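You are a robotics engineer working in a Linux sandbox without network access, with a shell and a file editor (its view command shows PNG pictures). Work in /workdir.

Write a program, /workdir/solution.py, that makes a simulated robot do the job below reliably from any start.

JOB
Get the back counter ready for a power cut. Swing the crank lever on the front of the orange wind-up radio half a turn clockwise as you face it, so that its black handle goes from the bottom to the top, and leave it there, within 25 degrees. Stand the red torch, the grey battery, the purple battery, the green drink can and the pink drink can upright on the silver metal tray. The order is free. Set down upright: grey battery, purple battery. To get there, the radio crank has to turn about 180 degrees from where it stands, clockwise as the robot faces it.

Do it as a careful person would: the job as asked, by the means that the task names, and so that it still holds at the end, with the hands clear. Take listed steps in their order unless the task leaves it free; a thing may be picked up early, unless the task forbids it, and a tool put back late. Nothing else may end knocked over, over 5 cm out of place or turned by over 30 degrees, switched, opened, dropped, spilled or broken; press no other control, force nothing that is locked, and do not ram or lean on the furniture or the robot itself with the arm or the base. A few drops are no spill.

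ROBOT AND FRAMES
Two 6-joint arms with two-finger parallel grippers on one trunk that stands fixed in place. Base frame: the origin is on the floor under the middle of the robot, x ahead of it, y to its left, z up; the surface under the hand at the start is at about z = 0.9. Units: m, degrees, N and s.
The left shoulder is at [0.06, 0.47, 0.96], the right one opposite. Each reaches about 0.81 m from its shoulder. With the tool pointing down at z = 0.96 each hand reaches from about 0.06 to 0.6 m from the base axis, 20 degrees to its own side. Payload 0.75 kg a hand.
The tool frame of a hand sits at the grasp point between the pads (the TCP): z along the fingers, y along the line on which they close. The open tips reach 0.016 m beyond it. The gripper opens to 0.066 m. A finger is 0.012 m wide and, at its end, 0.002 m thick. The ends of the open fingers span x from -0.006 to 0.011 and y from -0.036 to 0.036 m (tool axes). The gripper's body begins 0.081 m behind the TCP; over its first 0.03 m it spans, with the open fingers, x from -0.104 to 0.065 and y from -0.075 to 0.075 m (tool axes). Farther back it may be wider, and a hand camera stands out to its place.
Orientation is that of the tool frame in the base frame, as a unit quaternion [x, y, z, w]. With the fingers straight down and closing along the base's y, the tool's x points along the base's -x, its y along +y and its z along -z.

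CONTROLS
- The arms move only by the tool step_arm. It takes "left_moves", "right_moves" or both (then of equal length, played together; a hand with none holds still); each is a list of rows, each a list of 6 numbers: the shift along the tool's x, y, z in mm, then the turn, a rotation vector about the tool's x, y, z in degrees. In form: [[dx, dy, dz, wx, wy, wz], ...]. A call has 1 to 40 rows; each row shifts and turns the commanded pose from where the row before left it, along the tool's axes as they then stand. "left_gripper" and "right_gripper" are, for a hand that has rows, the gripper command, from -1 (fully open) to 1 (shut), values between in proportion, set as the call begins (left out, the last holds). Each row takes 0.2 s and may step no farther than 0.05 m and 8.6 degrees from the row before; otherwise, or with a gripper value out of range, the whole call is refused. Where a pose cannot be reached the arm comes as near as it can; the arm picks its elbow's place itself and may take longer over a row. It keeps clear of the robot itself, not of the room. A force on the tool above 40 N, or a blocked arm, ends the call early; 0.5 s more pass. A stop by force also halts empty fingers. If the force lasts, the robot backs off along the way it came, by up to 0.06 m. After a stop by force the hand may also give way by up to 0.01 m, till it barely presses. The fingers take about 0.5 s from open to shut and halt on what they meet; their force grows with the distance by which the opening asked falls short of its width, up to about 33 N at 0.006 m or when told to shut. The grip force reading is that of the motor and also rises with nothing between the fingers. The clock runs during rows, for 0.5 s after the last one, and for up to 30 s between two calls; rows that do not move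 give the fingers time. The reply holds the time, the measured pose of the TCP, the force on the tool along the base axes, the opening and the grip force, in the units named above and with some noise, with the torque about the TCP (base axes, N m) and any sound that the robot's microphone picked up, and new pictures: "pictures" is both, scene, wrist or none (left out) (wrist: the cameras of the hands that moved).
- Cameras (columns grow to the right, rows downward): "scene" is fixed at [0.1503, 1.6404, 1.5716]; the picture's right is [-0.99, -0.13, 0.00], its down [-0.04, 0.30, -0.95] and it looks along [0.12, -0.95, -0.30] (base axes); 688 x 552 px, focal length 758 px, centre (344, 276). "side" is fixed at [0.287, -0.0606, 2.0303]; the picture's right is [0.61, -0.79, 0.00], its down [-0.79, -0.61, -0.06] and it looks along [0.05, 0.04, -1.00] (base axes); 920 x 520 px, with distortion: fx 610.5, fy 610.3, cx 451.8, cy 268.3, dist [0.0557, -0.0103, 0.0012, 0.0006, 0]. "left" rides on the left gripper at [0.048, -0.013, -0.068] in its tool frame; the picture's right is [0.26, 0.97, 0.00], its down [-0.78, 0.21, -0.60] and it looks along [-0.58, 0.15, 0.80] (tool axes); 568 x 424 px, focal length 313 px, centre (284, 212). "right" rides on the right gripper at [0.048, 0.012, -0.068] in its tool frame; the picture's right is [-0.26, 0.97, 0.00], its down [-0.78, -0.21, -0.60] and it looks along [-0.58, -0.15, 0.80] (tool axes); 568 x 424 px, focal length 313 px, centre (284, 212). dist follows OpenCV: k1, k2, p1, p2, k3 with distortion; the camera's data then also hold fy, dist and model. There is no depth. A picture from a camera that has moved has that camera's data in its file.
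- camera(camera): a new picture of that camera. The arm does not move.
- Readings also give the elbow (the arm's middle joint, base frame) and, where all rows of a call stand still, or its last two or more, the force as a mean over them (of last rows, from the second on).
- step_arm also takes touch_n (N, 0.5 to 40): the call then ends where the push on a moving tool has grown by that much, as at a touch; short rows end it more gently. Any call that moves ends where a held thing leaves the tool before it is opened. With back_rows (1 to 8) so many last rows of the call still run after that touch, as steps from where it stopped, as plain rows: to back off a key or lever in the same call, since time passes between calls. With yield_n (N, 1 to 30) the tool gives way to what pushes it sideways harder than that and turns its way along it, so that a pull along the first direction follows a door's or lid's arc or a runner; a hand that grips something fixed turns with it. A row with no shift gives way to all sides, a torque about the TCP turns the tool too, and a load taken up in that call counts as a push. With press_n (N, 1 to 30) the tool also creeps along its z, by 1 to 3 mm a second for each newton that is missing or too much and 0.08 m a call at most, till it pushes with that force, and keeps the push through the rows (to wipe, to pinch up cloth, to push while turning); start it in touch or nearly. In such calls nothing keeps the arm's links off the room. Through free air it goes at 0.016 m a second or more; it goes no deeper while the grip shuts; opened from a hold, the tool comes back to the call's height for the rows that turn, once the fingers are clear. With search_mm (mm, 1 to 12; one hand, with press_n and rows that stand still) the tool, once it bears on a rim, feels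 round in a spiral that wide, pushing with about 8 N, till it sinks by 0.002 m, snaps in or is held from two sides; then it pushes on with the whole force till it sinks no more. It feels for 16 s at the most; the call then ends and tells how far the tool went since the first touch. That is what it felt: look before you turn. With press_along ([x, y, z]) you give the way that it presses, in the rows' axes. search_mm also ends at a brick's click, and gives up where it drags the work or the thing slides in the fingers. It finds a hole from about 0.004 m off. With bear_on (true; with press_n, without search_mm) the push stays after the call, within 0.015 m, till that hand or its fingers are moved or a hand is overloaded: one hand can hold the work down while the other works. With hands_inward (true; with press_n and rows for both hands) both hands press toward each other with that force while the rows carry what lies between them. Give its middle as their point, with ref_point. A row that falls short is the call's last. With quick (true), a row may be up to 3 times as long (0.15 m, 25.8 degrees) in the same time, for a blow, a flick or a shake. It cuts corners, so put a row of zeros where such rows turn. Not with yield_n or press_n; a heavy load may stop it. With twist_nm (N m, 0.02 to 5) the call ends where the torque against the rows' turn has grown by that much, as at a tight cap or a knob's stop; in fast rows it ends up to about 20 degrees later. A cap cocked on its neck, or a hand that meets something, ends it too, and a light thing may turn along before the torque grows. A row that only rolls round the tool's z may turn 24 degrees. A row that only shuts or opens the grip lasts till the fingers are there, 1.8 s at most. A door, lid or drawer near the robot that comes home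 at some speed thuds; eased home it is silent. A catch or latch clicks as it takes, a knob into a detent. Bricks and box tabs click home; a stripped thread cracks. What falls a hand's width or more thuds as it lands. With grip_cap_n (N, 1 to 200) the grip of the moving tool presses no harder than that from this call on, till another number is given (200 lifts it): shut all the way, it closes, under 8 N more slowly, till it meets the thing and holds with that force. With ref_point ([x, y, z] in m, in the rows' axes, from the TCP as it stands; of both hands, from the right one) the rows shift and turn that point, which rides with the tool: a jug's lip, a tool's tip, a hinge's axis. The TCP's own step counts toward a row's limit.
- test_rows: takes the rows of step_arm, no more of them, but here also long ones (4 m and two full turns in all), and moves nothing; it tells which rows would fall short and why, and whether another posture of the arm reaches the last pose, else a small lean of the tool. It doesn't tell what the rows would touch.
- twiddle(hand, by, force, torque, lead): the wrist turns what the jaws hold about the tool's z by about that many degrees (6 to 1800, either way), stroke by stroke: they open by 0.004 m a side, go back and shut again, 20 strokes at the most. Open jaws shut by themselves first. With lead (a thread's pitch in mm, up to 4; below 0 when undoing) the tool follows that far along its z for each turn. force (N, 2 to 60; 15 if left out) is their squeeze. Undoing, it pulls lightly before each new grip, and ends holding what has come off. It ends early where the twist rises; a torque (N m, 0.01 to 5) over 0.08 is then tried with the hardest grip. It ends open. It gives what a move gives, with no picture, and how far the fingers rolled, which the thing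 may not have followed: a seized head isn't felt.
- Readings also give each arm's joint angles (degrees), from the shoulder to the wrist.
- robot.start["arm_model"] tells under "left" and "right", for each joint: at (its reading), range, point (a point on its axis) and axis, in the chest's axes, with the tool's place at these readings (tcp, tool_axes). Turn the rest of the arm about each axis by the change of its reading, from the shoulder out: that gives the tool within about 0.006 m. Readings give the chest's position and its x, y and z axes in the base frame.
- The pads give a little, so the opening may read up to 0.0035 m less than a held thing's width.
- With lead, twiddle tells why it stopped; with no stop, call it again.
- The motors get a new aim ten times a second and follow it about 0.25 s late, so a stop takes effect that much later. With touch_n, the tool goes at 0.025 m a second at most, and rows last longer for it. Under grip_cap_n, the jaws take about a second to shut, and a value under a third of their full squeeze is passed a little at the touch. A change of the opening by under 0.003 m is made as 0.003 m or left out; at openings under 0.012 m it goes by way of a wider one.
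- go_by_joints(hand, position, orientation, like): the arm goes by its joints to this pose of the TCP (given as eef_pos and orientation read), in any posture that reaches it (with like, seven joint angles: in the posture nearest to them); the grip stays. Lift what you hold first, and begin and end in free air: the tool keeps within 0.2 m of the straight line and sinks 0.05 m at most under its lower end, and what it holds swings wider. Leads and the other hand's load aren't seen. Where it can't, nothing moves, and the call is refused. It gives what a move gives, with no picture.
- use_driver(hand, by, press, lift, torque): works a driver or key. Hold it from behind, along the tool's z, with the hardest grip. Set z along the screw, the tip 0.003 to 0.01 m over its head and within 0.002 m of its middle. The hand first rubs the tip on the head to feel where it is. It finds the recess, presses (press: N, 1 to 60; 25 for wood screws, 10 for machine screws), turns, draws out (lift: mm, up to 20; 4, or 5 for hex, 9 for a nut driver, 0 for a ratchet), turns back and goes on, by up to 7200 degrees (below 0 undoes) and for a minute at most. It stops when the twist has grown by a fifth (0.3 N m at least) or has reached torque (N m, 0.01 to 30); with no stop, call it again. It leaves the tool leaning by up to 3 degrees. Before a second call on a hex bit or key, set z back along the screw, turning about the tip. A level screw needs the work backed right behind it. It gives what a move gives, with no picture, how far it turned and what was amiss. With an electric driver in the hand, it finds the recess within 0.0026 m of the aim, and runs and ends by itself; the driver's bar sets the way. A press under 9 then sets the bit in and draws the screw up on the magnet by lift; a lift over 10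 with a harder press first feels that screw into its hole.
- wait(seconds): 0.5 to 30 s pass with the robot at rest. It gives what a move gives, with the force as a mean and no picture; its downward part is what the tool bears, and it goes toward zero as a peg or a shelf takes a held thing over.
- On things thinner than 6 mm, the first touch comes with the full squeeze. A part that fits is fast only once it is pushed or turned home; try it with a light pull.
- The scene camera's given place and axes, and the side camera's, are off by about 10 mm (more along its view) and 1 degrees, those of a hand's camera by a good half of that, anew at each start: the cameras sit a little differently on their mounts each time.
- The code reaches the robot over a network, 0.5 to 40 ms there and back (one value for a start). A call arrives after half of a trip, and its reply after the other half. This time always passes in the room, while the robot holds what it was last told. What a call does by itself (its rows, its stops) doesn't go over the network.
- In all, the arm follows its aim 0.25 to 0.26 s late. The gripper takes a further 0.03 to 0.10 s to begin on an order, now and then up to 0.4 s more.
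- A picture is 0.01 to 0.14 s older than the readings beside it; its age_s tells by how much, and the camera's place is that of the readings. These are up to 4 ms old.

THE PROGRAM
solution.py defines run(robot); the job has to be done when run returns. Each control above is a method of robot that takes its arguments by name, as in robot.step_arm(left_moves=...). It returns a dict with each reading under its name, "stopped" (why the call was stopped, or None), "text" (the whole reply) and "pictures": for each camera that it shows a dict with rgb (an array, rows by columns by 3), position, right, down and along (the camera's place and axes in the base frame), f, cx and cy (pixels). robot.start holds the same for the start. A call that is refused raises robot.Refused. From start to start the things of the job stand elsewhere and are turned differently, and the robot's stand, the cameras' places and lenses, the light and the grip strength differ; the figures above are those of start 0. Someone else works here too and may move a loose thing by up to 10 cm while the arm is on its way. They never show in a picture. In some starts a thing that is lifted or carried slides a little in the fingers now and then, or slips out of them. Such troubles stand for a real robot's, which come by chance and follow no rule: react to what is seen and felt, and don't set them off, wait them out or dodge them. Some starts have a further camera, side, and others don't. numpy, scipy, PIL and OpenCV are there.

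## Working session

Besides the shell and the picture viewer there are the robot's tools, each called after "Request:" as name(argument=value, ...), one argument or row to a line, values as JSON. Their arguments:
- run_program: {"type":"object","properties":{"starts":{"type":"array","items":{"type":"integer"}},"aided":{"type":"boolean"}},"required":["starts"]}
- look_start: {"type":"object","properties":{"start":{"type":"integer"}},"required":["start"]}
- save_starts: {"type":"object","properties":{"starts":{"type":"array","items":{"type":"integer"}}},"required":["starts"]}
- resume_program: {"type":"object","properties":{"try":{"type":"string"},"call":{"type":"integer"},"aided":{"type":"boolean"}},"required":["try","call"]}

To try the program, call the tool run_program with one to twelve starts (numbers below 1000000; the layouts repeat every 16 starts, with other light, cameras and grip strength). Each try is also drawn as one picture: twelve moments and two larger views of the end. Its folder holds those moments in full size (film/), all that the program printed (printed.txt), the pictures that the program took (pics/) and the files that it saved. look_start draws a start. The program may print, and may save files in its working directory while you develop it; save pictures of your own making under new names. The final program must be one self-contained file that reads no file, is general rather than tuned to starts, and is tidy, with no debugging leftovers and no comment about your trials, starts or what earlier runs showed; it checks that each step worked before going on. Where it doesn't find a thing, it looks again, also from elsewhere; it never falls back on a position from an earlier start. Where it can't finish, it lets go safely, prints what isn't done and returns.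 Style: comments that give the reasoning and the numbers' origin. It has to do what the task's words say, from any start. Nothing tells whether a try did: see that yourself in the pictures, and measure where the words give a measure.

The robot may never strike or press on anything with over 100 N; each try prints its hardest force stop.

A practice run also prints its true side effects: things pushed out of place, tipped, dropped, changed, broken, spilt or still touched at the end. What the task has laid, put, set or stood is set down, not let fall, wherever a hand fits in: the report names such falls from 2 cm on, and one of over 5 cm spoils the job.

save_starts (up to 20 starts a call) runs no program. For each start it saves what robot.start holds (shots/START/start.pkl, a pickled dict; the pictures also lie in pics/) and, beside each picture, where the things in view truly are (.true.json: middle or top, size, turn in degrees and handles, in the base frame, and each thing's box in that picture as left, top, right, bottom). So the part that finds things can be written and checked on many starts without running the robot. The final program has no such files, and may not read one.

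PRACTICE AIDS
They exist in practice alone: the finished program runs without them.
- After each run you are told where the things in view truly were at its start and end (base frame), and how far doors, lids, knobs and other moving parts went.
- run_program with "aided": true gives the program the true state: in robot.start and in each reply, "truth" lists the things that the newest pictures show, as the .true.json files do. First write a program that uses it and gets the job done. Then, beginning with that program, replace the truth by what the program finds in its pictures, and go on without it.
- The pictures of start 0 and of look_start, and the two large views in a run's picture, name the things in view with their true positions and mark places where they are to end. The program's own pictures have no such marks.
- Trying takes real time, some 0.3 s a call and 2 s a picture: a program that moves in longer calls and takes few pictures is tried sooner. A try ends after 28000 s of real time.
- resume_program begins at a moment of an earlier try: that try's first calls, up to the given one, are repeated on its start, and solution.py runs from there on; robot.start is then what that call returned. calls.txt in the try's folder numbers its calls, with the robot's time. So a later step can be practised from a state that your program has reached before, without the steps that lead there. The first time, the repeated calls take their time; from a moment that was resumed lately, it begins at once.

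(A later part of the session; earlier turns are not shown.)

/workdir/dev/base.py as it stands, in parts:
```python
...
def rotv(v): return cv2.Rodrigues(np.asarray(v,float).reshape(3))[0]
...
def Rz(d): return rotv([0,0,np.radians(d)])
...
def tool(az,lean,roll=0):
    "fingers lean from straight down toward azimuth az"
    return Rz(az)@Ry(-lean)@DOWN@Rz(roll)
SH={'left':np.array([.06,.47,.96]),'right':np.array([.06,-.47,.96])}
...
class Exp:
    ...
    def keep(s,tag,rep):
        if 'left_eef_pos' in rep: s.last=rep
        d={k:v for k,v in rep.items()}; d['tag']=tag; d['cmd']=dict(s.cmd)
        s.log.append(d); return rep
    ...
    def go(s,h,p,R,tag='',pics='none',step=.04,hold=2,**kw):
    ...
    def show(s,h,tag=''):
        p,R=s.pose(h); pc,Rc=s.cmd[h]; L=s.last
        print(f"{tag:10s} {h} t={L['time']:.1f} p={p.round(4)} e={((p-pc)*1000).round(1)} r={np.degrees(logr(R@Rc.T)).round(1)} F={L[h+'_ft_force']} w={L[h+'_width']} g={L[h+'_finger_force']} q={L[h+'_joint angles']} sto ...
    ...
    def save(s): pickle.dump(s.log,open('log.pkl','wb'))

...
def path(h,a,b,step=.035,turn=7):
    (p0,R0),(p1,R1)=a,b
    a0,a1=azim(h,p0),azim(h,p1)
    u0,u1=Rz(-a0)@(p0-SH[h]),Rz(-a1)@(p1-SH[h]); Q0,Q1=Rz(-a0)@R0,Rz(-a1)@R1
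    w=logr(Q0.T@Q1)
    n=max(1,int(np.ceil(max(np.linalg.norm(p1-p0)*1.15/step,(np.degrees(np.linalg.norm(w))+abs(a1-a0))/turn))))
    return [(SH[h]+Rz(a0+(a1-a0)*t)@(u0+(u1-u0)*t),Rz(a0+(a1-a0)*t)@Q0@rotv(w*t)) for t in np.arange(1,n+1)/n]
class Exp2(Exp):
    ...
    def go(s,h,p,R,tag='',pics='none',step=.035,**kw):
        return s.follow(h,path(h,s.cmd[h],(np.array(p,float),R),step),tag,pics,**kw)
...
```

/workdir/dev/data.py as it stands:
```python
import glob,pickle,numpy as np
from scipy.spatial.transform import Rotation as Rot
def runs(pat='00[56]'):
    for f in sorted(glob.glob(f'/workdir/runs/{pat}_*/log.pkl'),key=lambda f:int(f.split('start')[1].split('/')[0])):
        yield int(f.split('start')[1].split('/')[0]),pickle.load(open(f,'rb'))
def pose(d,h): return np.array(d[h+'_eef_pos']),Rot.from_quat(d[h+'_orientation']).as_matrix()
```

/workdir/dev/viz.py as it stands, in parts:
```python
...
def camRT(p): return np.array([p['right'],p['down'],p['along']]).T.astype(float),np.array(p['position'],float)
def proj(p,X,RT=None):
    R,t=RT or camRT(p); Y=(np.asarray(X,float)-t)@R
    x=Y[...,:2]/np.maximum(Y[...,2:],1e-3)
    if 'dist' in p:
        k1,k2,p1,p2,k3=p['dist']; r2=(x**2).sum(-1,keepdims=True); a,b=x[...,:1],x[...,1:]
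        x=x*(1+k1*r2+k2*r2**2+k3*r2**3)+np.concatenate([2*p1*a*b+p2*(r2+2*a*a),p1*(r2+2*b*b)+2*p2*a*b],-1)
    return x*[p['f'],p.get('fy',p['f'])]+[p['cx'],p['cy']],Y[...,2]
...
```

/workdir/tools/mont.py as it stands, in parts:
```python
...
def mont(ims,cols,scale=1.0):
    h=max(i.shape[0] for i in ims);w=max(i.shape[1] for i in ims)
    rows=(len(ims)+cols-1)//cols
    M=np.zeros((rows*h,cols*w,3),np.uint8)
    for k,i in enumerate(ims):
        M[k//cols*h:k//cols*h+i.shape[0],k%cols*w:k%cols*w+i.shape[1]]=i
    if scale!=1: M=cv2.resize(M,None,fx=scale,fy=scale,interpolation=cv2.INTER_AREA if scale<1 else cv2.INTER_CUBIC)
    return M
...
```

View /workdir/view/a.png

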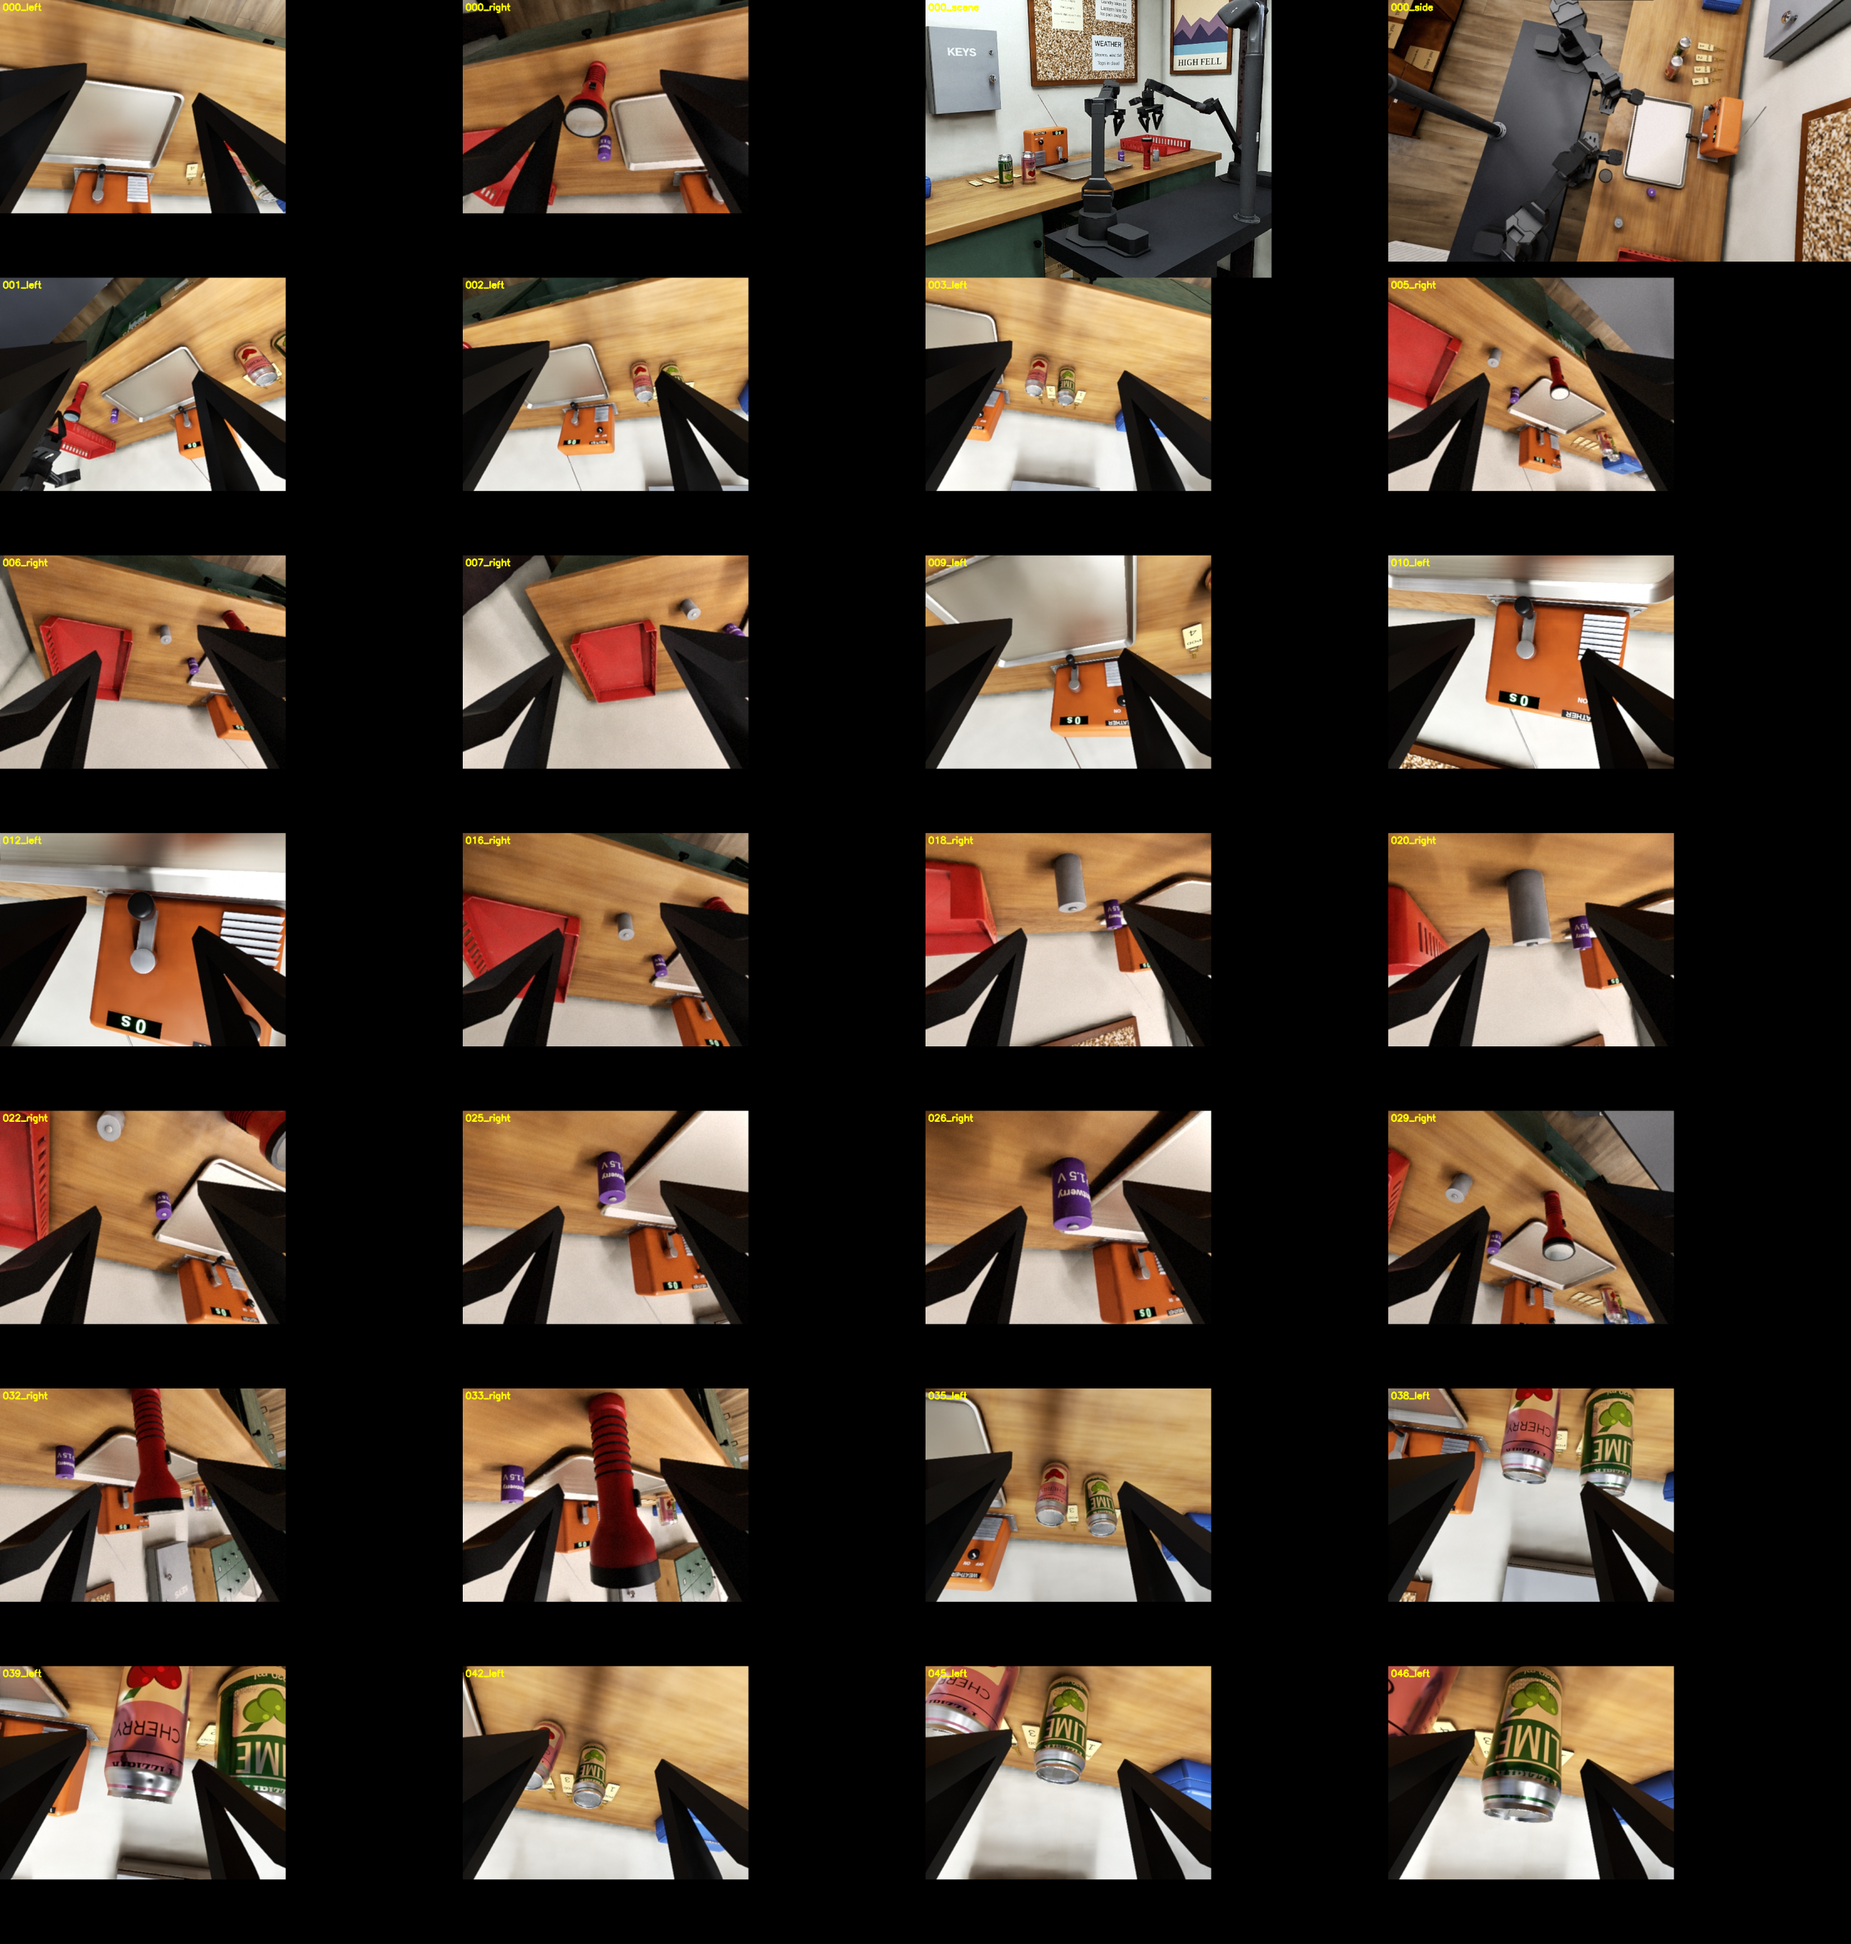

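```bash
cd /workdir && cat > dev/e4.py <<'EOF'
def run(robot):
    e=Exp2(robot)
    try:
        for h in SH:
            az=20*(1 if h=='right' else -1)
            p=SH[h]+Rz(az)@[.42,0,0]; p[2]=1.2
            e.go(h,p,tool(az,50),'move')
            for g in(-1,-.5,0,.5,1,-1):
                rep=robot.step_arm(**{h+'_moves':[[0]*6]*6,h+'_gripper':g},pictures='wrist'); e.keep('fing',rep); e.show(h,'fing')
    finally:
        e.save()
EOF
cat dev/base.py dev/e4.py > solution.py
```

```text
(no output)
```

Request:
run_program(
  starts=[1,2,3],
  aided=true,
)

```text
start 1: the program ran to its end; ended at 30 s after 14 calls; force stops 0; side effects: none; picture: runs/007_start1/film.png
truly, at the start (base frame, m): radio crank middle [0.707, -0.16, 0.961], turned to 0.0 degrees (shut 0.0, open 360.0); torch battery middle [0.499, -0.315, 0.93], turned 85.0 degrees; baking tray middle [0.462, -0.105, 0.909], turned 3.0 degrees; torch middle [0.362, -0.361, 0.975], turned 51.0 degrees; torch battery middle [0.56, -0.293, 0.93], turned -6.0 degrees; drink can middle [0.393, 0.206, 0.967], turned -157.0 degrees; drink can middle [0.559, 0.103, 0.967], turned -95.0 degrees; pod key middle [0.616, 0.407, 0.904], turned -90.0 degrees; pod key middle [0.616, 0.35, 0.904], turned -84.0 degrees; pod key middle [0.616, 0.293, 0.904], turned -78.0 degrees; pod key middle [0.615, 0.237, 0.904], turned -72.0 degrees; petty cash box lid middle [0.723, 0.62, 0.976], turned to -0.0 degrees (shut 0.0, open 105.0); petty cash box middle [0.725, 0.62, 0.926], turned -90.0 degrees; silver coin middle [0.585, 0.8, 0.901], turned 90.0 degrees
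truly, at the end (base frame, m): radio crank middle [0.707, -0.16, 0.961], turned to 0.0 degrees (shut 0.0, open 360.0); torch battery middle [0.499, -0.315, 0.93], turned 85.0 degrees; baking tray middle [0.462, -0.105, 0.909], turned 3.0 degrees; torch middle [0.362, -0.361, 0.975], turned 51.0 degrees; torch battery middle [0.56, -0.293, 0.93], turned -6.0 degrees; drink can middle [0.393, 0.206, 0.967], turned -157.0 degrees; drink can middle [0.559, 0.103, 0.967], turned -95.0 degrees; pod key middle [0.616, 0.35, 0.904], turned -84.0 degrees; pod key middle [0.616, 0.293, 0.904], turned -78.0 degrees; pod key middle [0.616, 0.407, 0.904], turned -90.0 degrees; pod key middle [0.615, 0.237, 0.904], turned -72.0 degrees; pod key cabinet door middle [0.818, 0.249, 1.38], turned to 0.0 degrees (shut 0.0, open 105.0); wind-up radio power switch middle [0.72, -0.05, 1.035], turned to 0.0 degrees (shut 0.0, open 90.0)
truly, parts that move: radio crank turns from 0 (shut) to 360 (open) degrees: 0 at the start, 0 to 0 on the way, 0 at the end; petty cash box lid turns from 0 (shut) to 105 (open) degrees: -0 at the start, -0 to -0 on the way, -0 at the end; pod key cabinet door turns from 0 (shut) to 105 (open) degrees: 0 at the start, 0 to 0 on the way, 0 at the end; wind-up radio power switch turns from 0 (shut) to 90 (open) degrees: 0 at the start, 0 to 0 on the way, 0 at the end
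move       left t=3.2 p=[0.4595 0.325  1.1934] e=[ 4.8 -1.4 -6.6] r=[0.7 1.1 0.1] F=[15.2, -3.8, 10.7] w=0.066 g=0.1 q=[20.1, -14.9, 0.0, 93.4, -0.5, 52.7, 0.2] stop=None
fing       left t=4.9 p=[0.4595 0.3249 1.1934] e=[ 4.8 -1.5 -6.6] r=[0.7 1.1 0.1] F=[15.1, -3.4, 11.7] w=0.066 g=0.0 q=[20.1, -14.9, 0.0, 93.4, -0.5, 52.7, 0.2] stop=None
fing       left t=6.6 p=[0.4594 0.3248 1.1934] e=[ 4.7 -1.6 -6.6] r=[0.6 1.1 0.1] F=[13.1, -3.2, 9.2] w=0.0499 g=0.1 q=[20.2, -14.9, 0.0, 93.4, -0.5, 52.7, 0.3] stop=None
fing       left t=8.5 p=[0.4594 0.3247 1.1934] e=[ 4.7 -1.7 -6.6] r=[0.6 1.1 0.3] F=[12.8, -3.4, 8.2] w=0.0331 g=0.1 q=[20.2, -14.9, 0.0, 93.4, -0.5, 52.7, 0.4] stop=None
fing       left t=10.5 p=[0.4593 0.3246 1.1934] e=[ 4.6 -1.8 -6.6] r=[0.5 1.1 0.2] F=[13.2, -2.6, 7.8] w=0.017 g=0.1 q=[20.2, -14.9, 0.0, 93.4, -0.5, 52.7, 0.5] stop=None
fing       left t=12.4 p=[0.4596 0.3253 1.1935] e=[ 4.9 -1.1 -6.5] r=[1.  0.9 0.3] F=[11.9, -2.8, 6.6] w=0.0 g=25.8 q=[20.3, -14.9, 0.0, 93.4, -1.0, 52.7, 0.5] stop=None
fing       left t=14.5 p=[0.4589 0.3238 1.1935] e=[ 4.2 -2.6 -6.5] r=[ 0.8  0.9 -0.2] F=[13.7, -5.8, 10.6] w=0.0658 g=0.0 q=[20.3, -15.0, 0.0, 93.5, -0.5, 52.6, 0.0] stop=None
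move       right t=17.8 p=[ 0.4582 -0.325   1.1931] e=[ 3.5  1.4 -6.9] r=[-0.1  1.2 -0.4] F=[12.5, 5.2, 9.5] w=0.066 g=0.0 q=[20.0, -15.0, 0.0, 93.6, 0.0, 52.7, 0.4] stop=None
fing       right t=19.5 p=[ 0.4582 -0.325   1.1931] e=[ 3.5  1.4 -6.9] r=[-0.1  1.2 -0.4] F=[12.6, 6.4, 8.2] w=0.066 g=0.1 q=[20.0, -15.0, 0.0, 93.6, 0.0, 52.7, 0.4] stop=None
fing       right t=21.5 p=[ 0.4581 -0.3251  1.1933] e=[ 3.4  1.3 -6.7] r=[-0.1  1.2 -0.4] F=[12.8, 3.7, 10.0] w=0.0499 g=0.0 q=[20.0, -15.1, 0.0, 93.7, 0.0, 52.5, 0.4] stop=None
fing       right t=23.4 p=[ 0.4579 -0.3252  1.1933] e=[ 3.2  1.2 -6.7] r=[ 0.1  0.9 -0.3] F=[12.9, 5.2, 8.7] w=0.0331 g=0.0 q=[20.0, -15.2, 0.0, 93.9, 0.0, 52.4, 0.4] stop=None
fing       right t=25.3 p=[ 0.458  -0.3254  1.1934] e=[ 3.3  1.  -6.6] r=[ 0.2  1.  -0.3] F=[3.7, 3.4, -2.6] w=0.017 g=0.0 q=[19.9, -15.2, 0.0, 93.9, 0.2, 52.4, 0.3] stop=None
fing       right t=27.2 p=[ 0.4578 -0.3252  1.1932] e=[ 3.1  1.2 -6.8] r=[-0.1  1.   0.1] F=[11.3, 5.2, 9.7] w=0.0 g=25.7 q=[19.8, -15.2, 0.0, 93.9, 0.5, 52.4, -0.4] stop=None
fing       right t=29.8 p=[ 0.4578 -0.3252  1.1933] e=[ 3.1  1.2 -6.7] r=[-0.1  1.   0.1] F=[-1.5, -0.3, -1.0] w=0.066 g=0.0 q=[19.8, -15.2, 0.0, 93.8, 0.5, 52.4, -0.4] stop=None

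start 2: the program ran to its end; ended at 30 s after 14 calls; force stops 0; side effects: none; picture: runs/007_start2/film.png
truly, at the start (base frame, m): radio crank middle [0.707, -0.16, 0.961], turned to 0.0 degrees (shut 0.0, open 360.0); torch battery middle [0.519, -0.614, 0.93], turned -22.0 degrees; baking tray middle [0.408, -0.135, 0.909], turned -87.0 degrees; torch middle [0.41, -0.465, 0.975], turned -179.0 degrees; torch battery middle [0.596, -0.366, 0.93], turned -98.0 degrees; drink can middle [0.389, 0.263, 0.967], turned 38.0 degrees; drink can middle [0.363, 0.148, 0.967], turned 133.0 degrees; pod key middle [0.586, 0.3, 0.904], turned -90.0 degrees; pod key middle [0.586, 0.243, 0.904], turned -84.0 degrees
truly, at the end (base frame, m): radio crank middle [0.707, -0.16, 0.961], turned to 0.0 degrees (shut 0.0, open 360.0); torch battery middle [0.519, -0.614, 0.93], turned -22.0 degrees; baking tray middle [0.408, -0.135, 0.909], turned -87.0 degrees; torch middle [0.41, -0.465, 0.975], turned -179.0 degrees; torch battery middle [0.596, -0.366, 0.93], turned -98.0 degrees; drink can middle [0.389, 0.263, 0.967], turned 38.0 degrees; drink can middle [0.363, 0.148, 0.967], turned 133.0 degrees; pod key middle [0.586, 0.3, 0.904], turned -90.0 degrees; pod key middle [0.586, 0.243, 0.904], turned -84.0 degrees; pod key middle [0.586, 0.186, 0.904], turned -78.0 degrees; pod key middle [0.585, 0.13, 0.904], turned -72.0 degrees; wind-up radio power switch middle [0.72, -0.05, 1.035], turned to 0.0 degrees (shut 0.0, open 90.0); pod key cabinet door middle [0.818, 0.249, 1.38], turned to 0.0 degrees (shut 0.0, open 105.0)
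truly, parts that move: radio crank turns from 0 (shut) to 360 (open) degrees: 0 at the start, 0 to 0 on the way, 0 at the end; pod key cabinet door turns from 0 (shut) to 105 (open) degrees: 0 at the start, 0 to 0 on the way, 0 at the end; wind-up radio power switch turns from 0 (shut) to 90 (open) degrees: 0 at the start, 0 to 0 on the way, 0 at the end
move       left t=3.2 p=[0.453  0.3276 1.2015] e=[-1.7  1.2  1.5] r=[ 0.  -0.1  0.1] F=[3.6, 0.4, 8.0] w=0.066 g=0.1 q=[19.9, -16.5, 0.0, 93.9, 0.0, 52.5, 0.0] stop=None
fing       left t=4.9 p=[0.453  0.3276 1.2015] e=[-1.7  1.2  1.5] r=[ 0.  -0.1  0.1] F=[-0.4, 0.9, 3.1] w=0.066 g=0.0 q=[19.9, -16.5, 0.0, 93.9, 0.0, 52.5, 0.0] stop=None
fing       left t=6.8 p=[0.4529 0.3273 1.2015] e=[-1.8  0.9  1.5] r=[ 0.2 -0.1  0.1] F=[0.8, 1.8, 5.9] w=0.0499 g=0.1 q=[20.2, -16.5, 0.0, 93.9, -0.5, 52.5, 0.2] stop=None
fing       left t=8.8 p=[0.4529 0.3273 1.2015] e=[-1.8  0.9  1.5] r=[ 0.2 -0.1  0.1] F=[0.4, 1.3, 3.7] w=0.0331 g=0.0 q=[20.2, -16.5, 0.0, 93.9, -0.5, 52.5, 0.2] stop=None
fing       left t=10.7 p=[0.4529 0.3273 1.2015] e=[-1.8  0.9  1.5] r=[ 0.2 -0.1  0.1] F=[1.6, 0.2, 3.1] w=0.017 g=0.1 q=[20.2, -16.5, 0.0, 93.9, -0.5, 52.5, 0.2] stop=None
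fing       left t=12.7 p=[0.4529 0.3273 1.2015] e=[-1.8  0.9  1.5] r=[ 0.2 -0.1  0.1] F=[0.7, 0.7, 2.5] w=0.0 g=24.3 q=[20.2, -16.5, 0.0, 93.9, -0.5, 52.5, 0.2] stop=None
fing       left t=14.8 p=[0.4529 0.3273 1.2015] e=[-1.8  0.9  1.5] r=[ 0.2 -0.1  0.1] F=[0.4, 0.7, 3.8] w=0.066 g=0.1 q=[20.2, -16.5, 0.0, 93.9, -0.5, 52.5, 0.2] stop=None
move       right t=18.1 p=[ 0.4584 -0.3254  1.1931] e=[ 3.7  1.  -6.9] r=[-0.2  1.  -0.1] F=[12.8, 6.3, 9.6] w=0.066 g=0.1 q=[19.9, -15.2, 0.0, 93.8, 0.1, 52.4, 0.1] stop=None
fing       right t=19.9 p=[ 0.4584 -0.3254  1.1931] e=[ 3.7  1.  -6.9] r=[-0.2  1.  -0.1] F=[13.2, 6.3, 10.3] w=0.066 g=0.2 q=[19.9, -15.2, 0.0, 93.8, 0.1, 52.4, 0.1] stop=None
fing       right t=21.8 p=[ 0.4584 -0.3255  1.1931] e=[ 3.7  0.9 -6.9] r=[-0.2  1.  -0.2] F=[6.2, 1.4, -1.2] w=0.0499 g=0.0 q=[19.9, -15.2, 0.0, 93.8, 0.1, 52.4, 0.1] stop=None
fing       right t=23.7 p=[ 0.4587 -0.3254  1.1934] e=[ 4.   1.  -6.6] r=[-0.1  0.8 -0.2] F=[11.5, 5.7, 10.3] w=0.0331 g=0.2 q=[19.9, -15.2, 0.0, 93.9, 0.1, 52.1, 0.1] stop=None
fing       right t=25.7 p=[ 0.4585 -0.3256  1.1931] e=[ 3.8  0.8 -6.9] r=[-0.   0.9 -0.1] F=[4.5, 2.9, -1.2] w=0.017 g=0.0 q=[19.8, -15.2, 0.0, 93.9, 0.3, 52.2, 0.0] stop=None
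fing       right t=27.6 p=[ 0.4586 -0.3257  1.1931] e=[ 3.9  0.7 -6.9] r=[-0.1  0.9 -0.2] F=[5.5, 1.6, -1.4] w=0.0 g=24.6 q=[19.8, -15.2, 0.0, 93.9, 0.3, 52.2, 0.0] stop=None
fing       right t=29.8 p=[ 0.4586 -0.3259  1.1931] e=[ 3.9  0.5 -6.9] r=[-0.1  0.9 -0.2] F=[5.8, 2.5, -1.0] w=0.066 g=0.1 q=[19.8, -15.2, 0.0, 93.9, 0.2, 52.2, 0.0] stop=None

start 3: the program ran to its end; ended at 33 s after 14 calls; force stops 0; side effects: none; picture: runs/007_start3/film.png
truly, at the start (base frame, m): radio crank middle [0.657, 0.09, 0.961], turned to 0.0 degrees (shut 0.0, open 360.0); torch battery middle [0.412, -0.322, 0.93], turned 139.0 degrees; baking tray middle [0.458, 0.031, 0.909], turned 15.0 degrees; torch middle [0.35, -0.215, 0.975], turned -152.0 degrees; torch battery middle [0.571, -0.219, 0.93], turned -39.0 degrees; drink can middle [0.386, 0.47, 0.967], turned -135.0 degrees; drink can middle [0.451, 0.289, 0.967], turned 16.0 degrees; pod key middle [0.533, 0.38, 0.904], turned -72.0 degrees; wind-up radio power switch middle [0.67, 0.2, 1.035], turned to 0.0 degrees (shut 0.0, open 90.0)
truly, at the end (base frame, m): radio crank middle [0.657, 0.09, 0.961], turned to 0.0 degrees (shut 0.0, open 360.0); torch battery middle [0.412, -0.322, 0.93], turned 139.0 degrees; baking tray middle [0.458, 0.031, 0.909], turned 15.0 degrees; torch middle [0.35, -0.215, 0.975], turned -152.0 degrees; torch battery middle [0.571, -0.219, 0.93], turned -39.0 degrees; drink can middle [0.386, 0.47, 0.967], turned -135.0 degrees; drink can middle [0.451, 0.289, 0.967], turned 16.0 degrees; wind-up radio power switch middle [0.67, 0.2, 1.035], turned to 0.0 degrees (shut 0.0, open 90.0); pod key middle [0.533, 0.38, 0.904], turned -72.0 degrees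; pod key middle [0.534, 0.436, 0.904], turned -78.0 degrees; pod key middle [0.534, 0.493, 0.904], turned -84.0 degrees; pod key middle [0.534, 0.55, 0.904], turned -90.0 degrees; post tray middle [0.585, -0.55, 0.932], turned -90.0 degrees; pod key cabinet door middle [0.768, 0.499, 1.38], turned to 0.0 degrees (shut 0.0, open 105.0)
truly, parts that move: radio crank turns from 0 (shut) to 360 (open) degrees: 0 at the start, 0 to 0 on the way, 0 at the end; wind-up radio power switch turns from 0 (shut) to 90 (open) degrees: 0 at the start, 0 to 0 on the way, 0 at the end; pod key cabinet door turns from 0 (shut) to 105 (open) degrees: 0 at the start, 0 to 0 on the way, 0 at the end
move       left t=4.4 p=[0.4589 0.3269 1.1936] e=[ 4.2  0.5 -6.4] r=[-0.5  1.3 -0. ] F=[13.1, -6.9, 10.7] w=0.0659 g=0.0 q=[19.2, -15.2, 0.0, 93.7, 1.4, 52.4, -0.8] stop=None
fing       left t=6.1 p=[0.4589 0.3269 1.1936] e=[ 4.2  0.5 -6.4] r=[-0.5  1.1 -0. ] F=[13.6, -5.2, 11.3] w=0.0659 g=0.0 q=[19.2, -15.2, 0.0, 93.7, 1.4, 52.4, -0.8] stop=None
fing       left t=8.1 p=[0.4589 0.3269 1.1936] e=[ 4.2  0.5 -6.4] r=[-0.5  1.1 -0. ] F=[9.8, -5.4, 4.9] w=0.0499 g=0.1 q=[19.2, -15.2, 0.0, 93.7, 1.4, 52.4, -0.8] stop=None
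fing       left t=10.0 p=[0.4588 0.327  1.1939] e=[ 4.1  0.6 -6.1] r=[-0.5  1.1 -0. ] F=[12.0, -4.5, 7.6] w=0.0331 g=0.0 q=[19.2, -15.2, 0.0, 93.8, 1.4, 52.4, -0.8] stop=None
fing       left t=12.0 p=[0.4588 0.3271 1.1939] e=[ 4.1  0.7 -6.1] r=[-0.5  1.1 -0. ] F=[9.6, -5.3, 4.3] w=0.0172 g=0.1 q=[19.2, -15.2, 0.0, 93.7, 1.4, 52.4, -0.8] stop=None
fing       left t=13.9 p=[0.4588 0.3271 1.1939] e=[ 4.1  0.7 -6.1] r=[-0.5  1.1 -0. ] F=[8.6, -2.4, 3.4] w=0.0 g=17.3 q=[19.2, -15.2, 0.0, 93.7, 1.4, 52.4, -0.8] stop=None
fing       left t=16.1 p=[0.4588 0.3271 1.1939] e=[ 4.1  0.7 -6.1] r=[-0.5  1.1 -0. ] F=[8.4, -3.4, 3.5] w=0.0659 g=0.0 q=[19.2, -15.2, 0.0, 93.7, 1.4, 52.4, -0.8] stop=None
move       right t=20.4 p=[ 0.4584 -0.3274  1.1941] e=[ 3.7 -1.  -5.9] r=[ 0.4  1.1 -0. ] F=[13.3, 5.9, 9.0] w=0.0659 g=0.2 q=[19.1, -15.3, 0.0, 93.7, 1.5, 52.5, -0.9] stop=None
fing       right t=22.1 p=[ 0.4583 -0.3274  1.1941] e=[ 3.6 -1.  -5.9] r=[ 0.4  1.1 -0. ] F=[13.8, 5.7, 9.2] w=0.0659 g=0.0 q=[19.1, -15.3, 0.0, 93.8, 1.5, 52.5, -0.9] stop=None
fing       right t=24.1 p=[ 0.4582 -0.3275  1.194 ] e=[ 3.5 -1.1 -6. ] r=[ 0.4  1.1 -0. ] F=[14.4, 5.3, 10.5] w=0.0499 g=0.1 q=[19.1, -15.3, 0.0, 93.8, 1.5, 52.5, -0.9] stop=None
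fing       right t=26.0 p=[ 0.458  -0.3275  1.1939] e=[ 3.3 -1.1 -6.1] r=[ 0.4  1.1 -0. ] F=[13.4, 5.9, 10.0] w=0.0331 g=0.0 q=[19.1, -15.4, 0.0, 93.9, 1.5, 52.4, -0.9] stop=None
fing       right t=28.0 p=[ 0.4579 -0.3276  1.1938] e=[ 3.2 -1.2 -6.2] r=[ 0.4  1.1 -0. ] F=[13.7, 5.2, 9.8] w=0.0172 g=0.1 q=[19.1, -15.4, 0.0, 94.0, 1.5, 52.4, -0.9] stop=None
fing       right t=29.9 p=[ 0.458  -0.3275  1.194 ] e=[ 3.3 -1.1 -6. ] r=[ 0.4  1.  -0. ] F=[11.1, 5.0, 8.0] w=0.0 g=18.1 q=[19.1, -15.4, 0.0, 94.0, 1.5, 52.3, -0.9] stop=None
fing       right t=32.9 p=[ 0.4581 -0.3276  1.194 ] e=[ 3.4 -1.2 -6. ] r=[ 0.4  1.  -0. ] F=[-3.9, -1.6, -5.4] w=0.0655 g=0.1 q=[19.1, -15.4, 0.0, 94.0, 1.5, 52.3, -0.9] stop=None
```

```bash
cd /workdir && cat > dev/v6.py <<'EOF'
import sys; sys.path.insert(0,'/workdir/dev')
from data import *; from viz import *
ims=[]
for s,log in runs('007'):
    if s!=2: continue
    L=[d for d in log if d['tag']=='fing']
    for k in(0,2,4,6,8,10):
        d=L[k]; h=list(d['pictures'])[0]
        ims.append((255*(d['pictures'][h]['rgb'][:,:,::-1]/255.)**.5).astype(np.uint8))
cv2.imwrite('view/a.png',mont(ims,3,1))
EOF
python dev/v6.py
```

```text
(no output)
```

View /workdir/view/a.png

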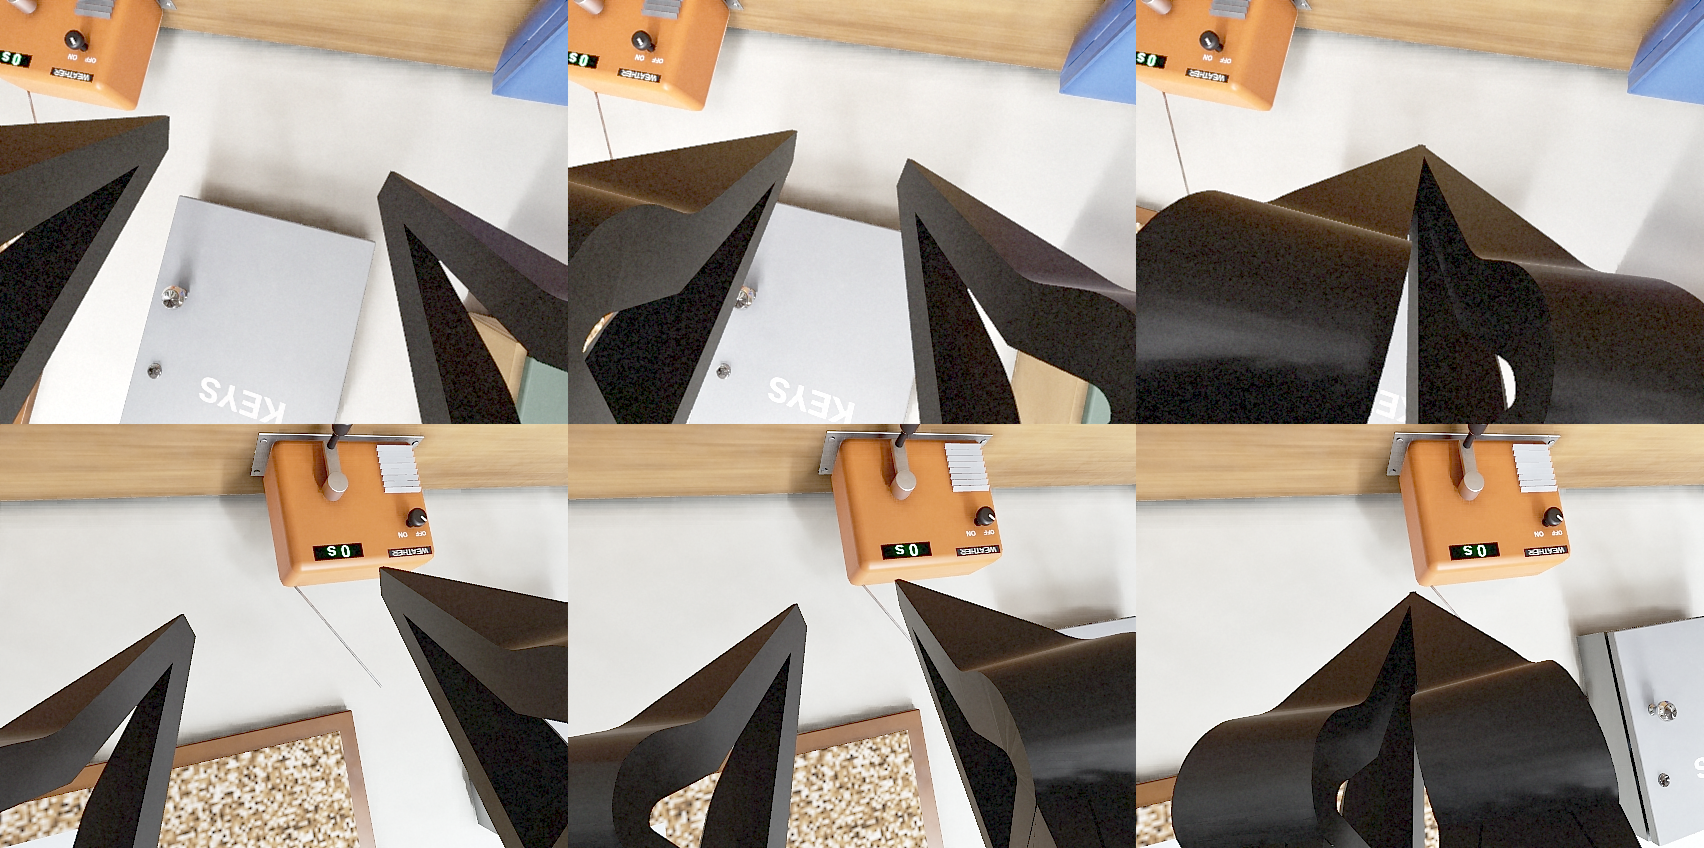

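```bash
cd /workdir && cat > dev/f2.py <<'EOF'
import sys; sys.path.insert(0,'/workdir/dev')
from data import *; from viz import *; from base import rotv
from scipy.optimize import least_squares
from scipy.sparse import lil_matrix
obs=[]; cams=[]
def contour(g,thr):
    m=(cv2.GaussianBlur(g,(0,0),.7)<thr).astype(np.uint8)
    n,lab,st,_=cv2.connectedComponentsWithStats(m)
    keep=[i for i in range(1,n) if st[i,4]>8000]
    m=np.isin(lab,keep).astype(np.uint8)
    big=cv2.resize(cv2.GaussianBlur(m.astype(np.float32),(0,0),.7),None,fx=3,fy=3,interpolation=cv2.INTER_LINEAR)>.5
    C=np.concatenate([c[:,0] for c in cv2.findContours(big.astype(np.uint8),cv2.RETR_EXTERNAL,cv2.CHAIN_APPROX_NONE)[0]])[::4]
    C=(C+.5)/3
    return C[(C[:,0]>3)&(C[:,0]<564)&(C[:,1]<420)&(C[:,1]>60)]
for s,log in runs('007'):
    for h in('left','right'):
        L=[d for d in log if d['tag']=='fing' and h in d['pictures']]
        p,R=pose(L[0],h); Rc,t=camRT(L[0]['pictures'][h])
        cams.append((R.T@Rc,R.T@(t-p),L[0]['pictures'][h],s,h))
        for d in L[:3]:
            obs.append((len(cams)-1,d[h+'_width'],contour(d['pictures'][h]['rgb'].max(2).astype(np.float32),110)))
for s,log in runs():
    for h in('left','right'):
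        L=[d for d in log if h in d['pictures']]
        p,R=pose(L[1],h); Rc,t=camRT(L[1]['pictures'][h])
        cams.append((R.T@Rc,R.T@(t-p),L[1]['pictures'][h],s,h))
        g=np.percentile([d['pictures'][h]['rgb'].max(2) for d in L],70,axis=0).astype(np.float32)
        obs.append((len(cams)-1,.066,contour(g,105)))
def model(m,w,k):
    a1,a2,t,z,b1,b2,y0,y3,dy=m; w=w/2+dy
    return np.array([[b1,k*(w+y0),-.025],[a1,k*(w+t),z],[a1,k*w,z],[-a2,k*w,z],[-b2,k*(w+y3),-.025]])
def segs(m,c,e,w):
    R,t,p=cams[c][:3]; RT=(rotv(e[3:])@R,t+e[:3])
    U=[proj(p,model(m,w,k),RT)[0] for k in(-1,1)]
    return np.concatenate([u[:-1] for u in U]),np.concatenate([u[1:] for u in U])
def dist(C,A,B):
    D=B-A; t=np.clip(((C[:,None]-A)*D).sum(-1)/(D*D).sum(-1),0,1)
    V=C[:,None]-A-t[...,None]*D; d=np.linalg.norm(V,axis=-1); j=d.argmin(1); i=np.arange(len(C))
    end=((j%4==0)&(t[i,j]<=0))|((j%4==3)&(t[i,j]>=1))
    return d[i,j]*np.sign(V[i,j,0]*D[j,1]-V[i,j,1]*D[j,0]),end
m0=np.array([.006,.005,.001,.016,.02,.012,0,0,0]); x=np.r_[m0,np.zeros(6*len(cams))]
for it,gate in enumerate((30,15,6,3,2)):
    sel=[]
    for c,w,C in obs:
        d,end=dist(C,*segs(x[:9],c,x[9+6*c:15+6*c],w)); sel.append(C[(abs(d)<gate)&~end][::2])
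    def res(x):
        r=[dist(C,*segs(x[:9],c,x[9+6*c:15+6*c],w))[0]*.5 for (c,w,_),C in zip(obs,sel)]
        return np.r_[np.concatenate(r),(x[9:].reshape(-1,6)/[.004,.004,.004,.007,.007,.007]).ravel(),(x[:9]-m0)/[.01,.01,.002,.01,.02,.02,.0003,.0003,.002]]
    S=lil_matrix((len(res(x)),len(x))); i=0
    for (c,w,_),C in zip(obs,sel): S[i:i+len(C),:9]=1; S[i:i+len(C),9+6*c:15+6*c]=1; i+=len(C)
    for k in range(6*len(cams)): S[i+k,9+k]=1
    S[-9:,:9]=1
    o=least_squares(res,x,jac_sparsity=S,x_scale=.001,loss='soft_l1',f_scale=1.5,max_nfev=25); x=o.x
    print(gate,(x[:9]*1000).round(2),np.std(o.fun[:i])*2,i)
E=x[9:].reshape(-1,6); E=np.c_[E[:,:3]*1000,np.degrees(E[:,3:])]
for c,e in zip(cams,E): print(c[3:],e.round(1))
print(E.mean(0),E.std(0))
pickle.dump({c[3:]:e for c,e in zip(cams,x[9:].reshape(-1,6))},open('dev/mounts.pkl','wb'))
EOF
time python dev/f2.py
```

```text
30 [ 6.43  3.42  1.29 18.71 16.09 16.28 18.06  2.97 -0.57] 6.370254725981535 8494
15 [ 5.83  3.98  1.38 19.58 15.   18.61 20.52  3.68 -0.14] 1.9726798945973496 12538
6 [5.590e+00 4.200e+00 1.440e+00 1.961e+01 1.474e+01 1.929e+01 2.070e+01
 3.930e+00 2.000e-02] 0.6861093432527622 12580
3 [ 5.52  4.25  1.45 19.61 14.68 19.57 20.72  4.05  0.08] 0.36683620281609897 12419
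2 [ 5.52  4.25  1.46 19.57 14.72 19.53 20.59  4.04  0.09] 0.3222330932672487 12367
(1, 'left') [-0.6 -1.7  8.1 -0.2  0.5 -0.6]
(1, 'right') [ 4.  -2.1  4.5  0.7  0.5 -0.5]
(2, 'left') [-4.5  1.8  3.6  0.2 -0.2  0.3]
(2, 'right') [ 6.4  1.6 -2.1 -0.4 -0.2 -0.2]
(3, 'left') [-3.8 -2.5  3.2 -0.2  0.3 -0.6]
(3, 'right') [ 1.6 -4.5 -1.2 -0.3 -0.7 -3.8]
(1, 'left') [-0.6 -1.4  8.3 -0.   0.2 -0.6]
(1, 'right') [ 4.1 -2.   5.   0.9  0.4 -0.5]
(2, 'left') [-4.4  1.7  3.7  0.2 -0.2  0.2]
(2, 'right') [ 6.5  2.7 -2.  -0.2 -0.2  0. ]
(3, 'left') [-3.7 -2.4  3.2 -0.1  0.3 -0.5]
(3, 'right') [-7.5 -5.  13.3  0.8 -0.1 -0.1]
(5, 'left') [ 8.2 -5.1  3.4  0.5  0.7 -0.3]
(5, 'right') [ 2.   1.8  9.6 -0.2 -0.   0.3]
(6, 'left') [-1.2 -2.8  2.3  0.1 -0.3 -0.2]
(6, 'right') [-1.6  3.1  2.8 -0.1  0.4 -0.2]
(7, 'left') [-2.6 -0.2  7.3  0.6 -0.4 -0.8]
(7, 'right') [ 3.8 -1.4 -0.3 -0.4  0.4  0.4]
(8, 'left') [-7.7 -4.  14.1 -0.2 -0.3  0.2]
(8, 'right') [ 2.2  1.9  6.7 -0.5 -0.3 -0.5]
(9, 'left') [ -0.5   2.2 -12.   -0.4  -2.   -4.2]
(9, 'right') [ 2.4  7.5 -0.2  0.   0.3 -0.3]
(10, 'left') [-0.6 -1.4  6.8 -0.5 -0.1  0.4]
(10, 'right') [-1.5 -5.2  7.  -0.1 -0.4 -0.5]
(11, 'left') [-1.7  2.4  9.2 -0.2  0.  -0.7]
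(11, 'right') [-3.3  1.  -0.7  0.3  0.1 -0.3]
(12, 'left') [-5.4 -0.8 17.7  0.1 -0.1  0.2]
(12, 'right') [ 0.9  0.7 -2.6 -0.2 -0.2  0. ]
(13, 'left') [ 4.5  6.1 -2.7 -0.3  0.4 -0.4]
(13, 'right') [ 3.9  0.7  0.9 -0.1  0.3  0.1]
(14, 'left') [-2.7 -4.   9.6  0.1 -0.3 -0.2]
(14, 'right') [-4.  -1.4  0.4 -0.   0.3 -0.1]
(15, 'left') [  2.1 -10.2  -0.2   0.4   0.1  -0.1]
(15, 'right') [ 0.2 -4.7  1.2 -0.  -0.2  0.5]
(16, 'left') [ 2.9 -1.9  3.1  0.   0.5 -0.2]
(16, 'right') [ 1.3  2.   3.8 -0.4 -0.1  0. ]
(20, 'left') [ 2.2 -2.3 -3.7 -0.2  0.4 -0.2]
(20, 'right') [-0.9  4.4 -5.  -0.2 -0.2  0.2]
[ 0.0196867  -0.67024302  3.32028502 -0.00778932 -0.01073814 -0.36706196] [3.75046364 3.44994282 5.66642728 0.34915419 0.46022476 0.92076249]
real	0m21.720s
user	0m31.004s
sys	0m0.331s
```

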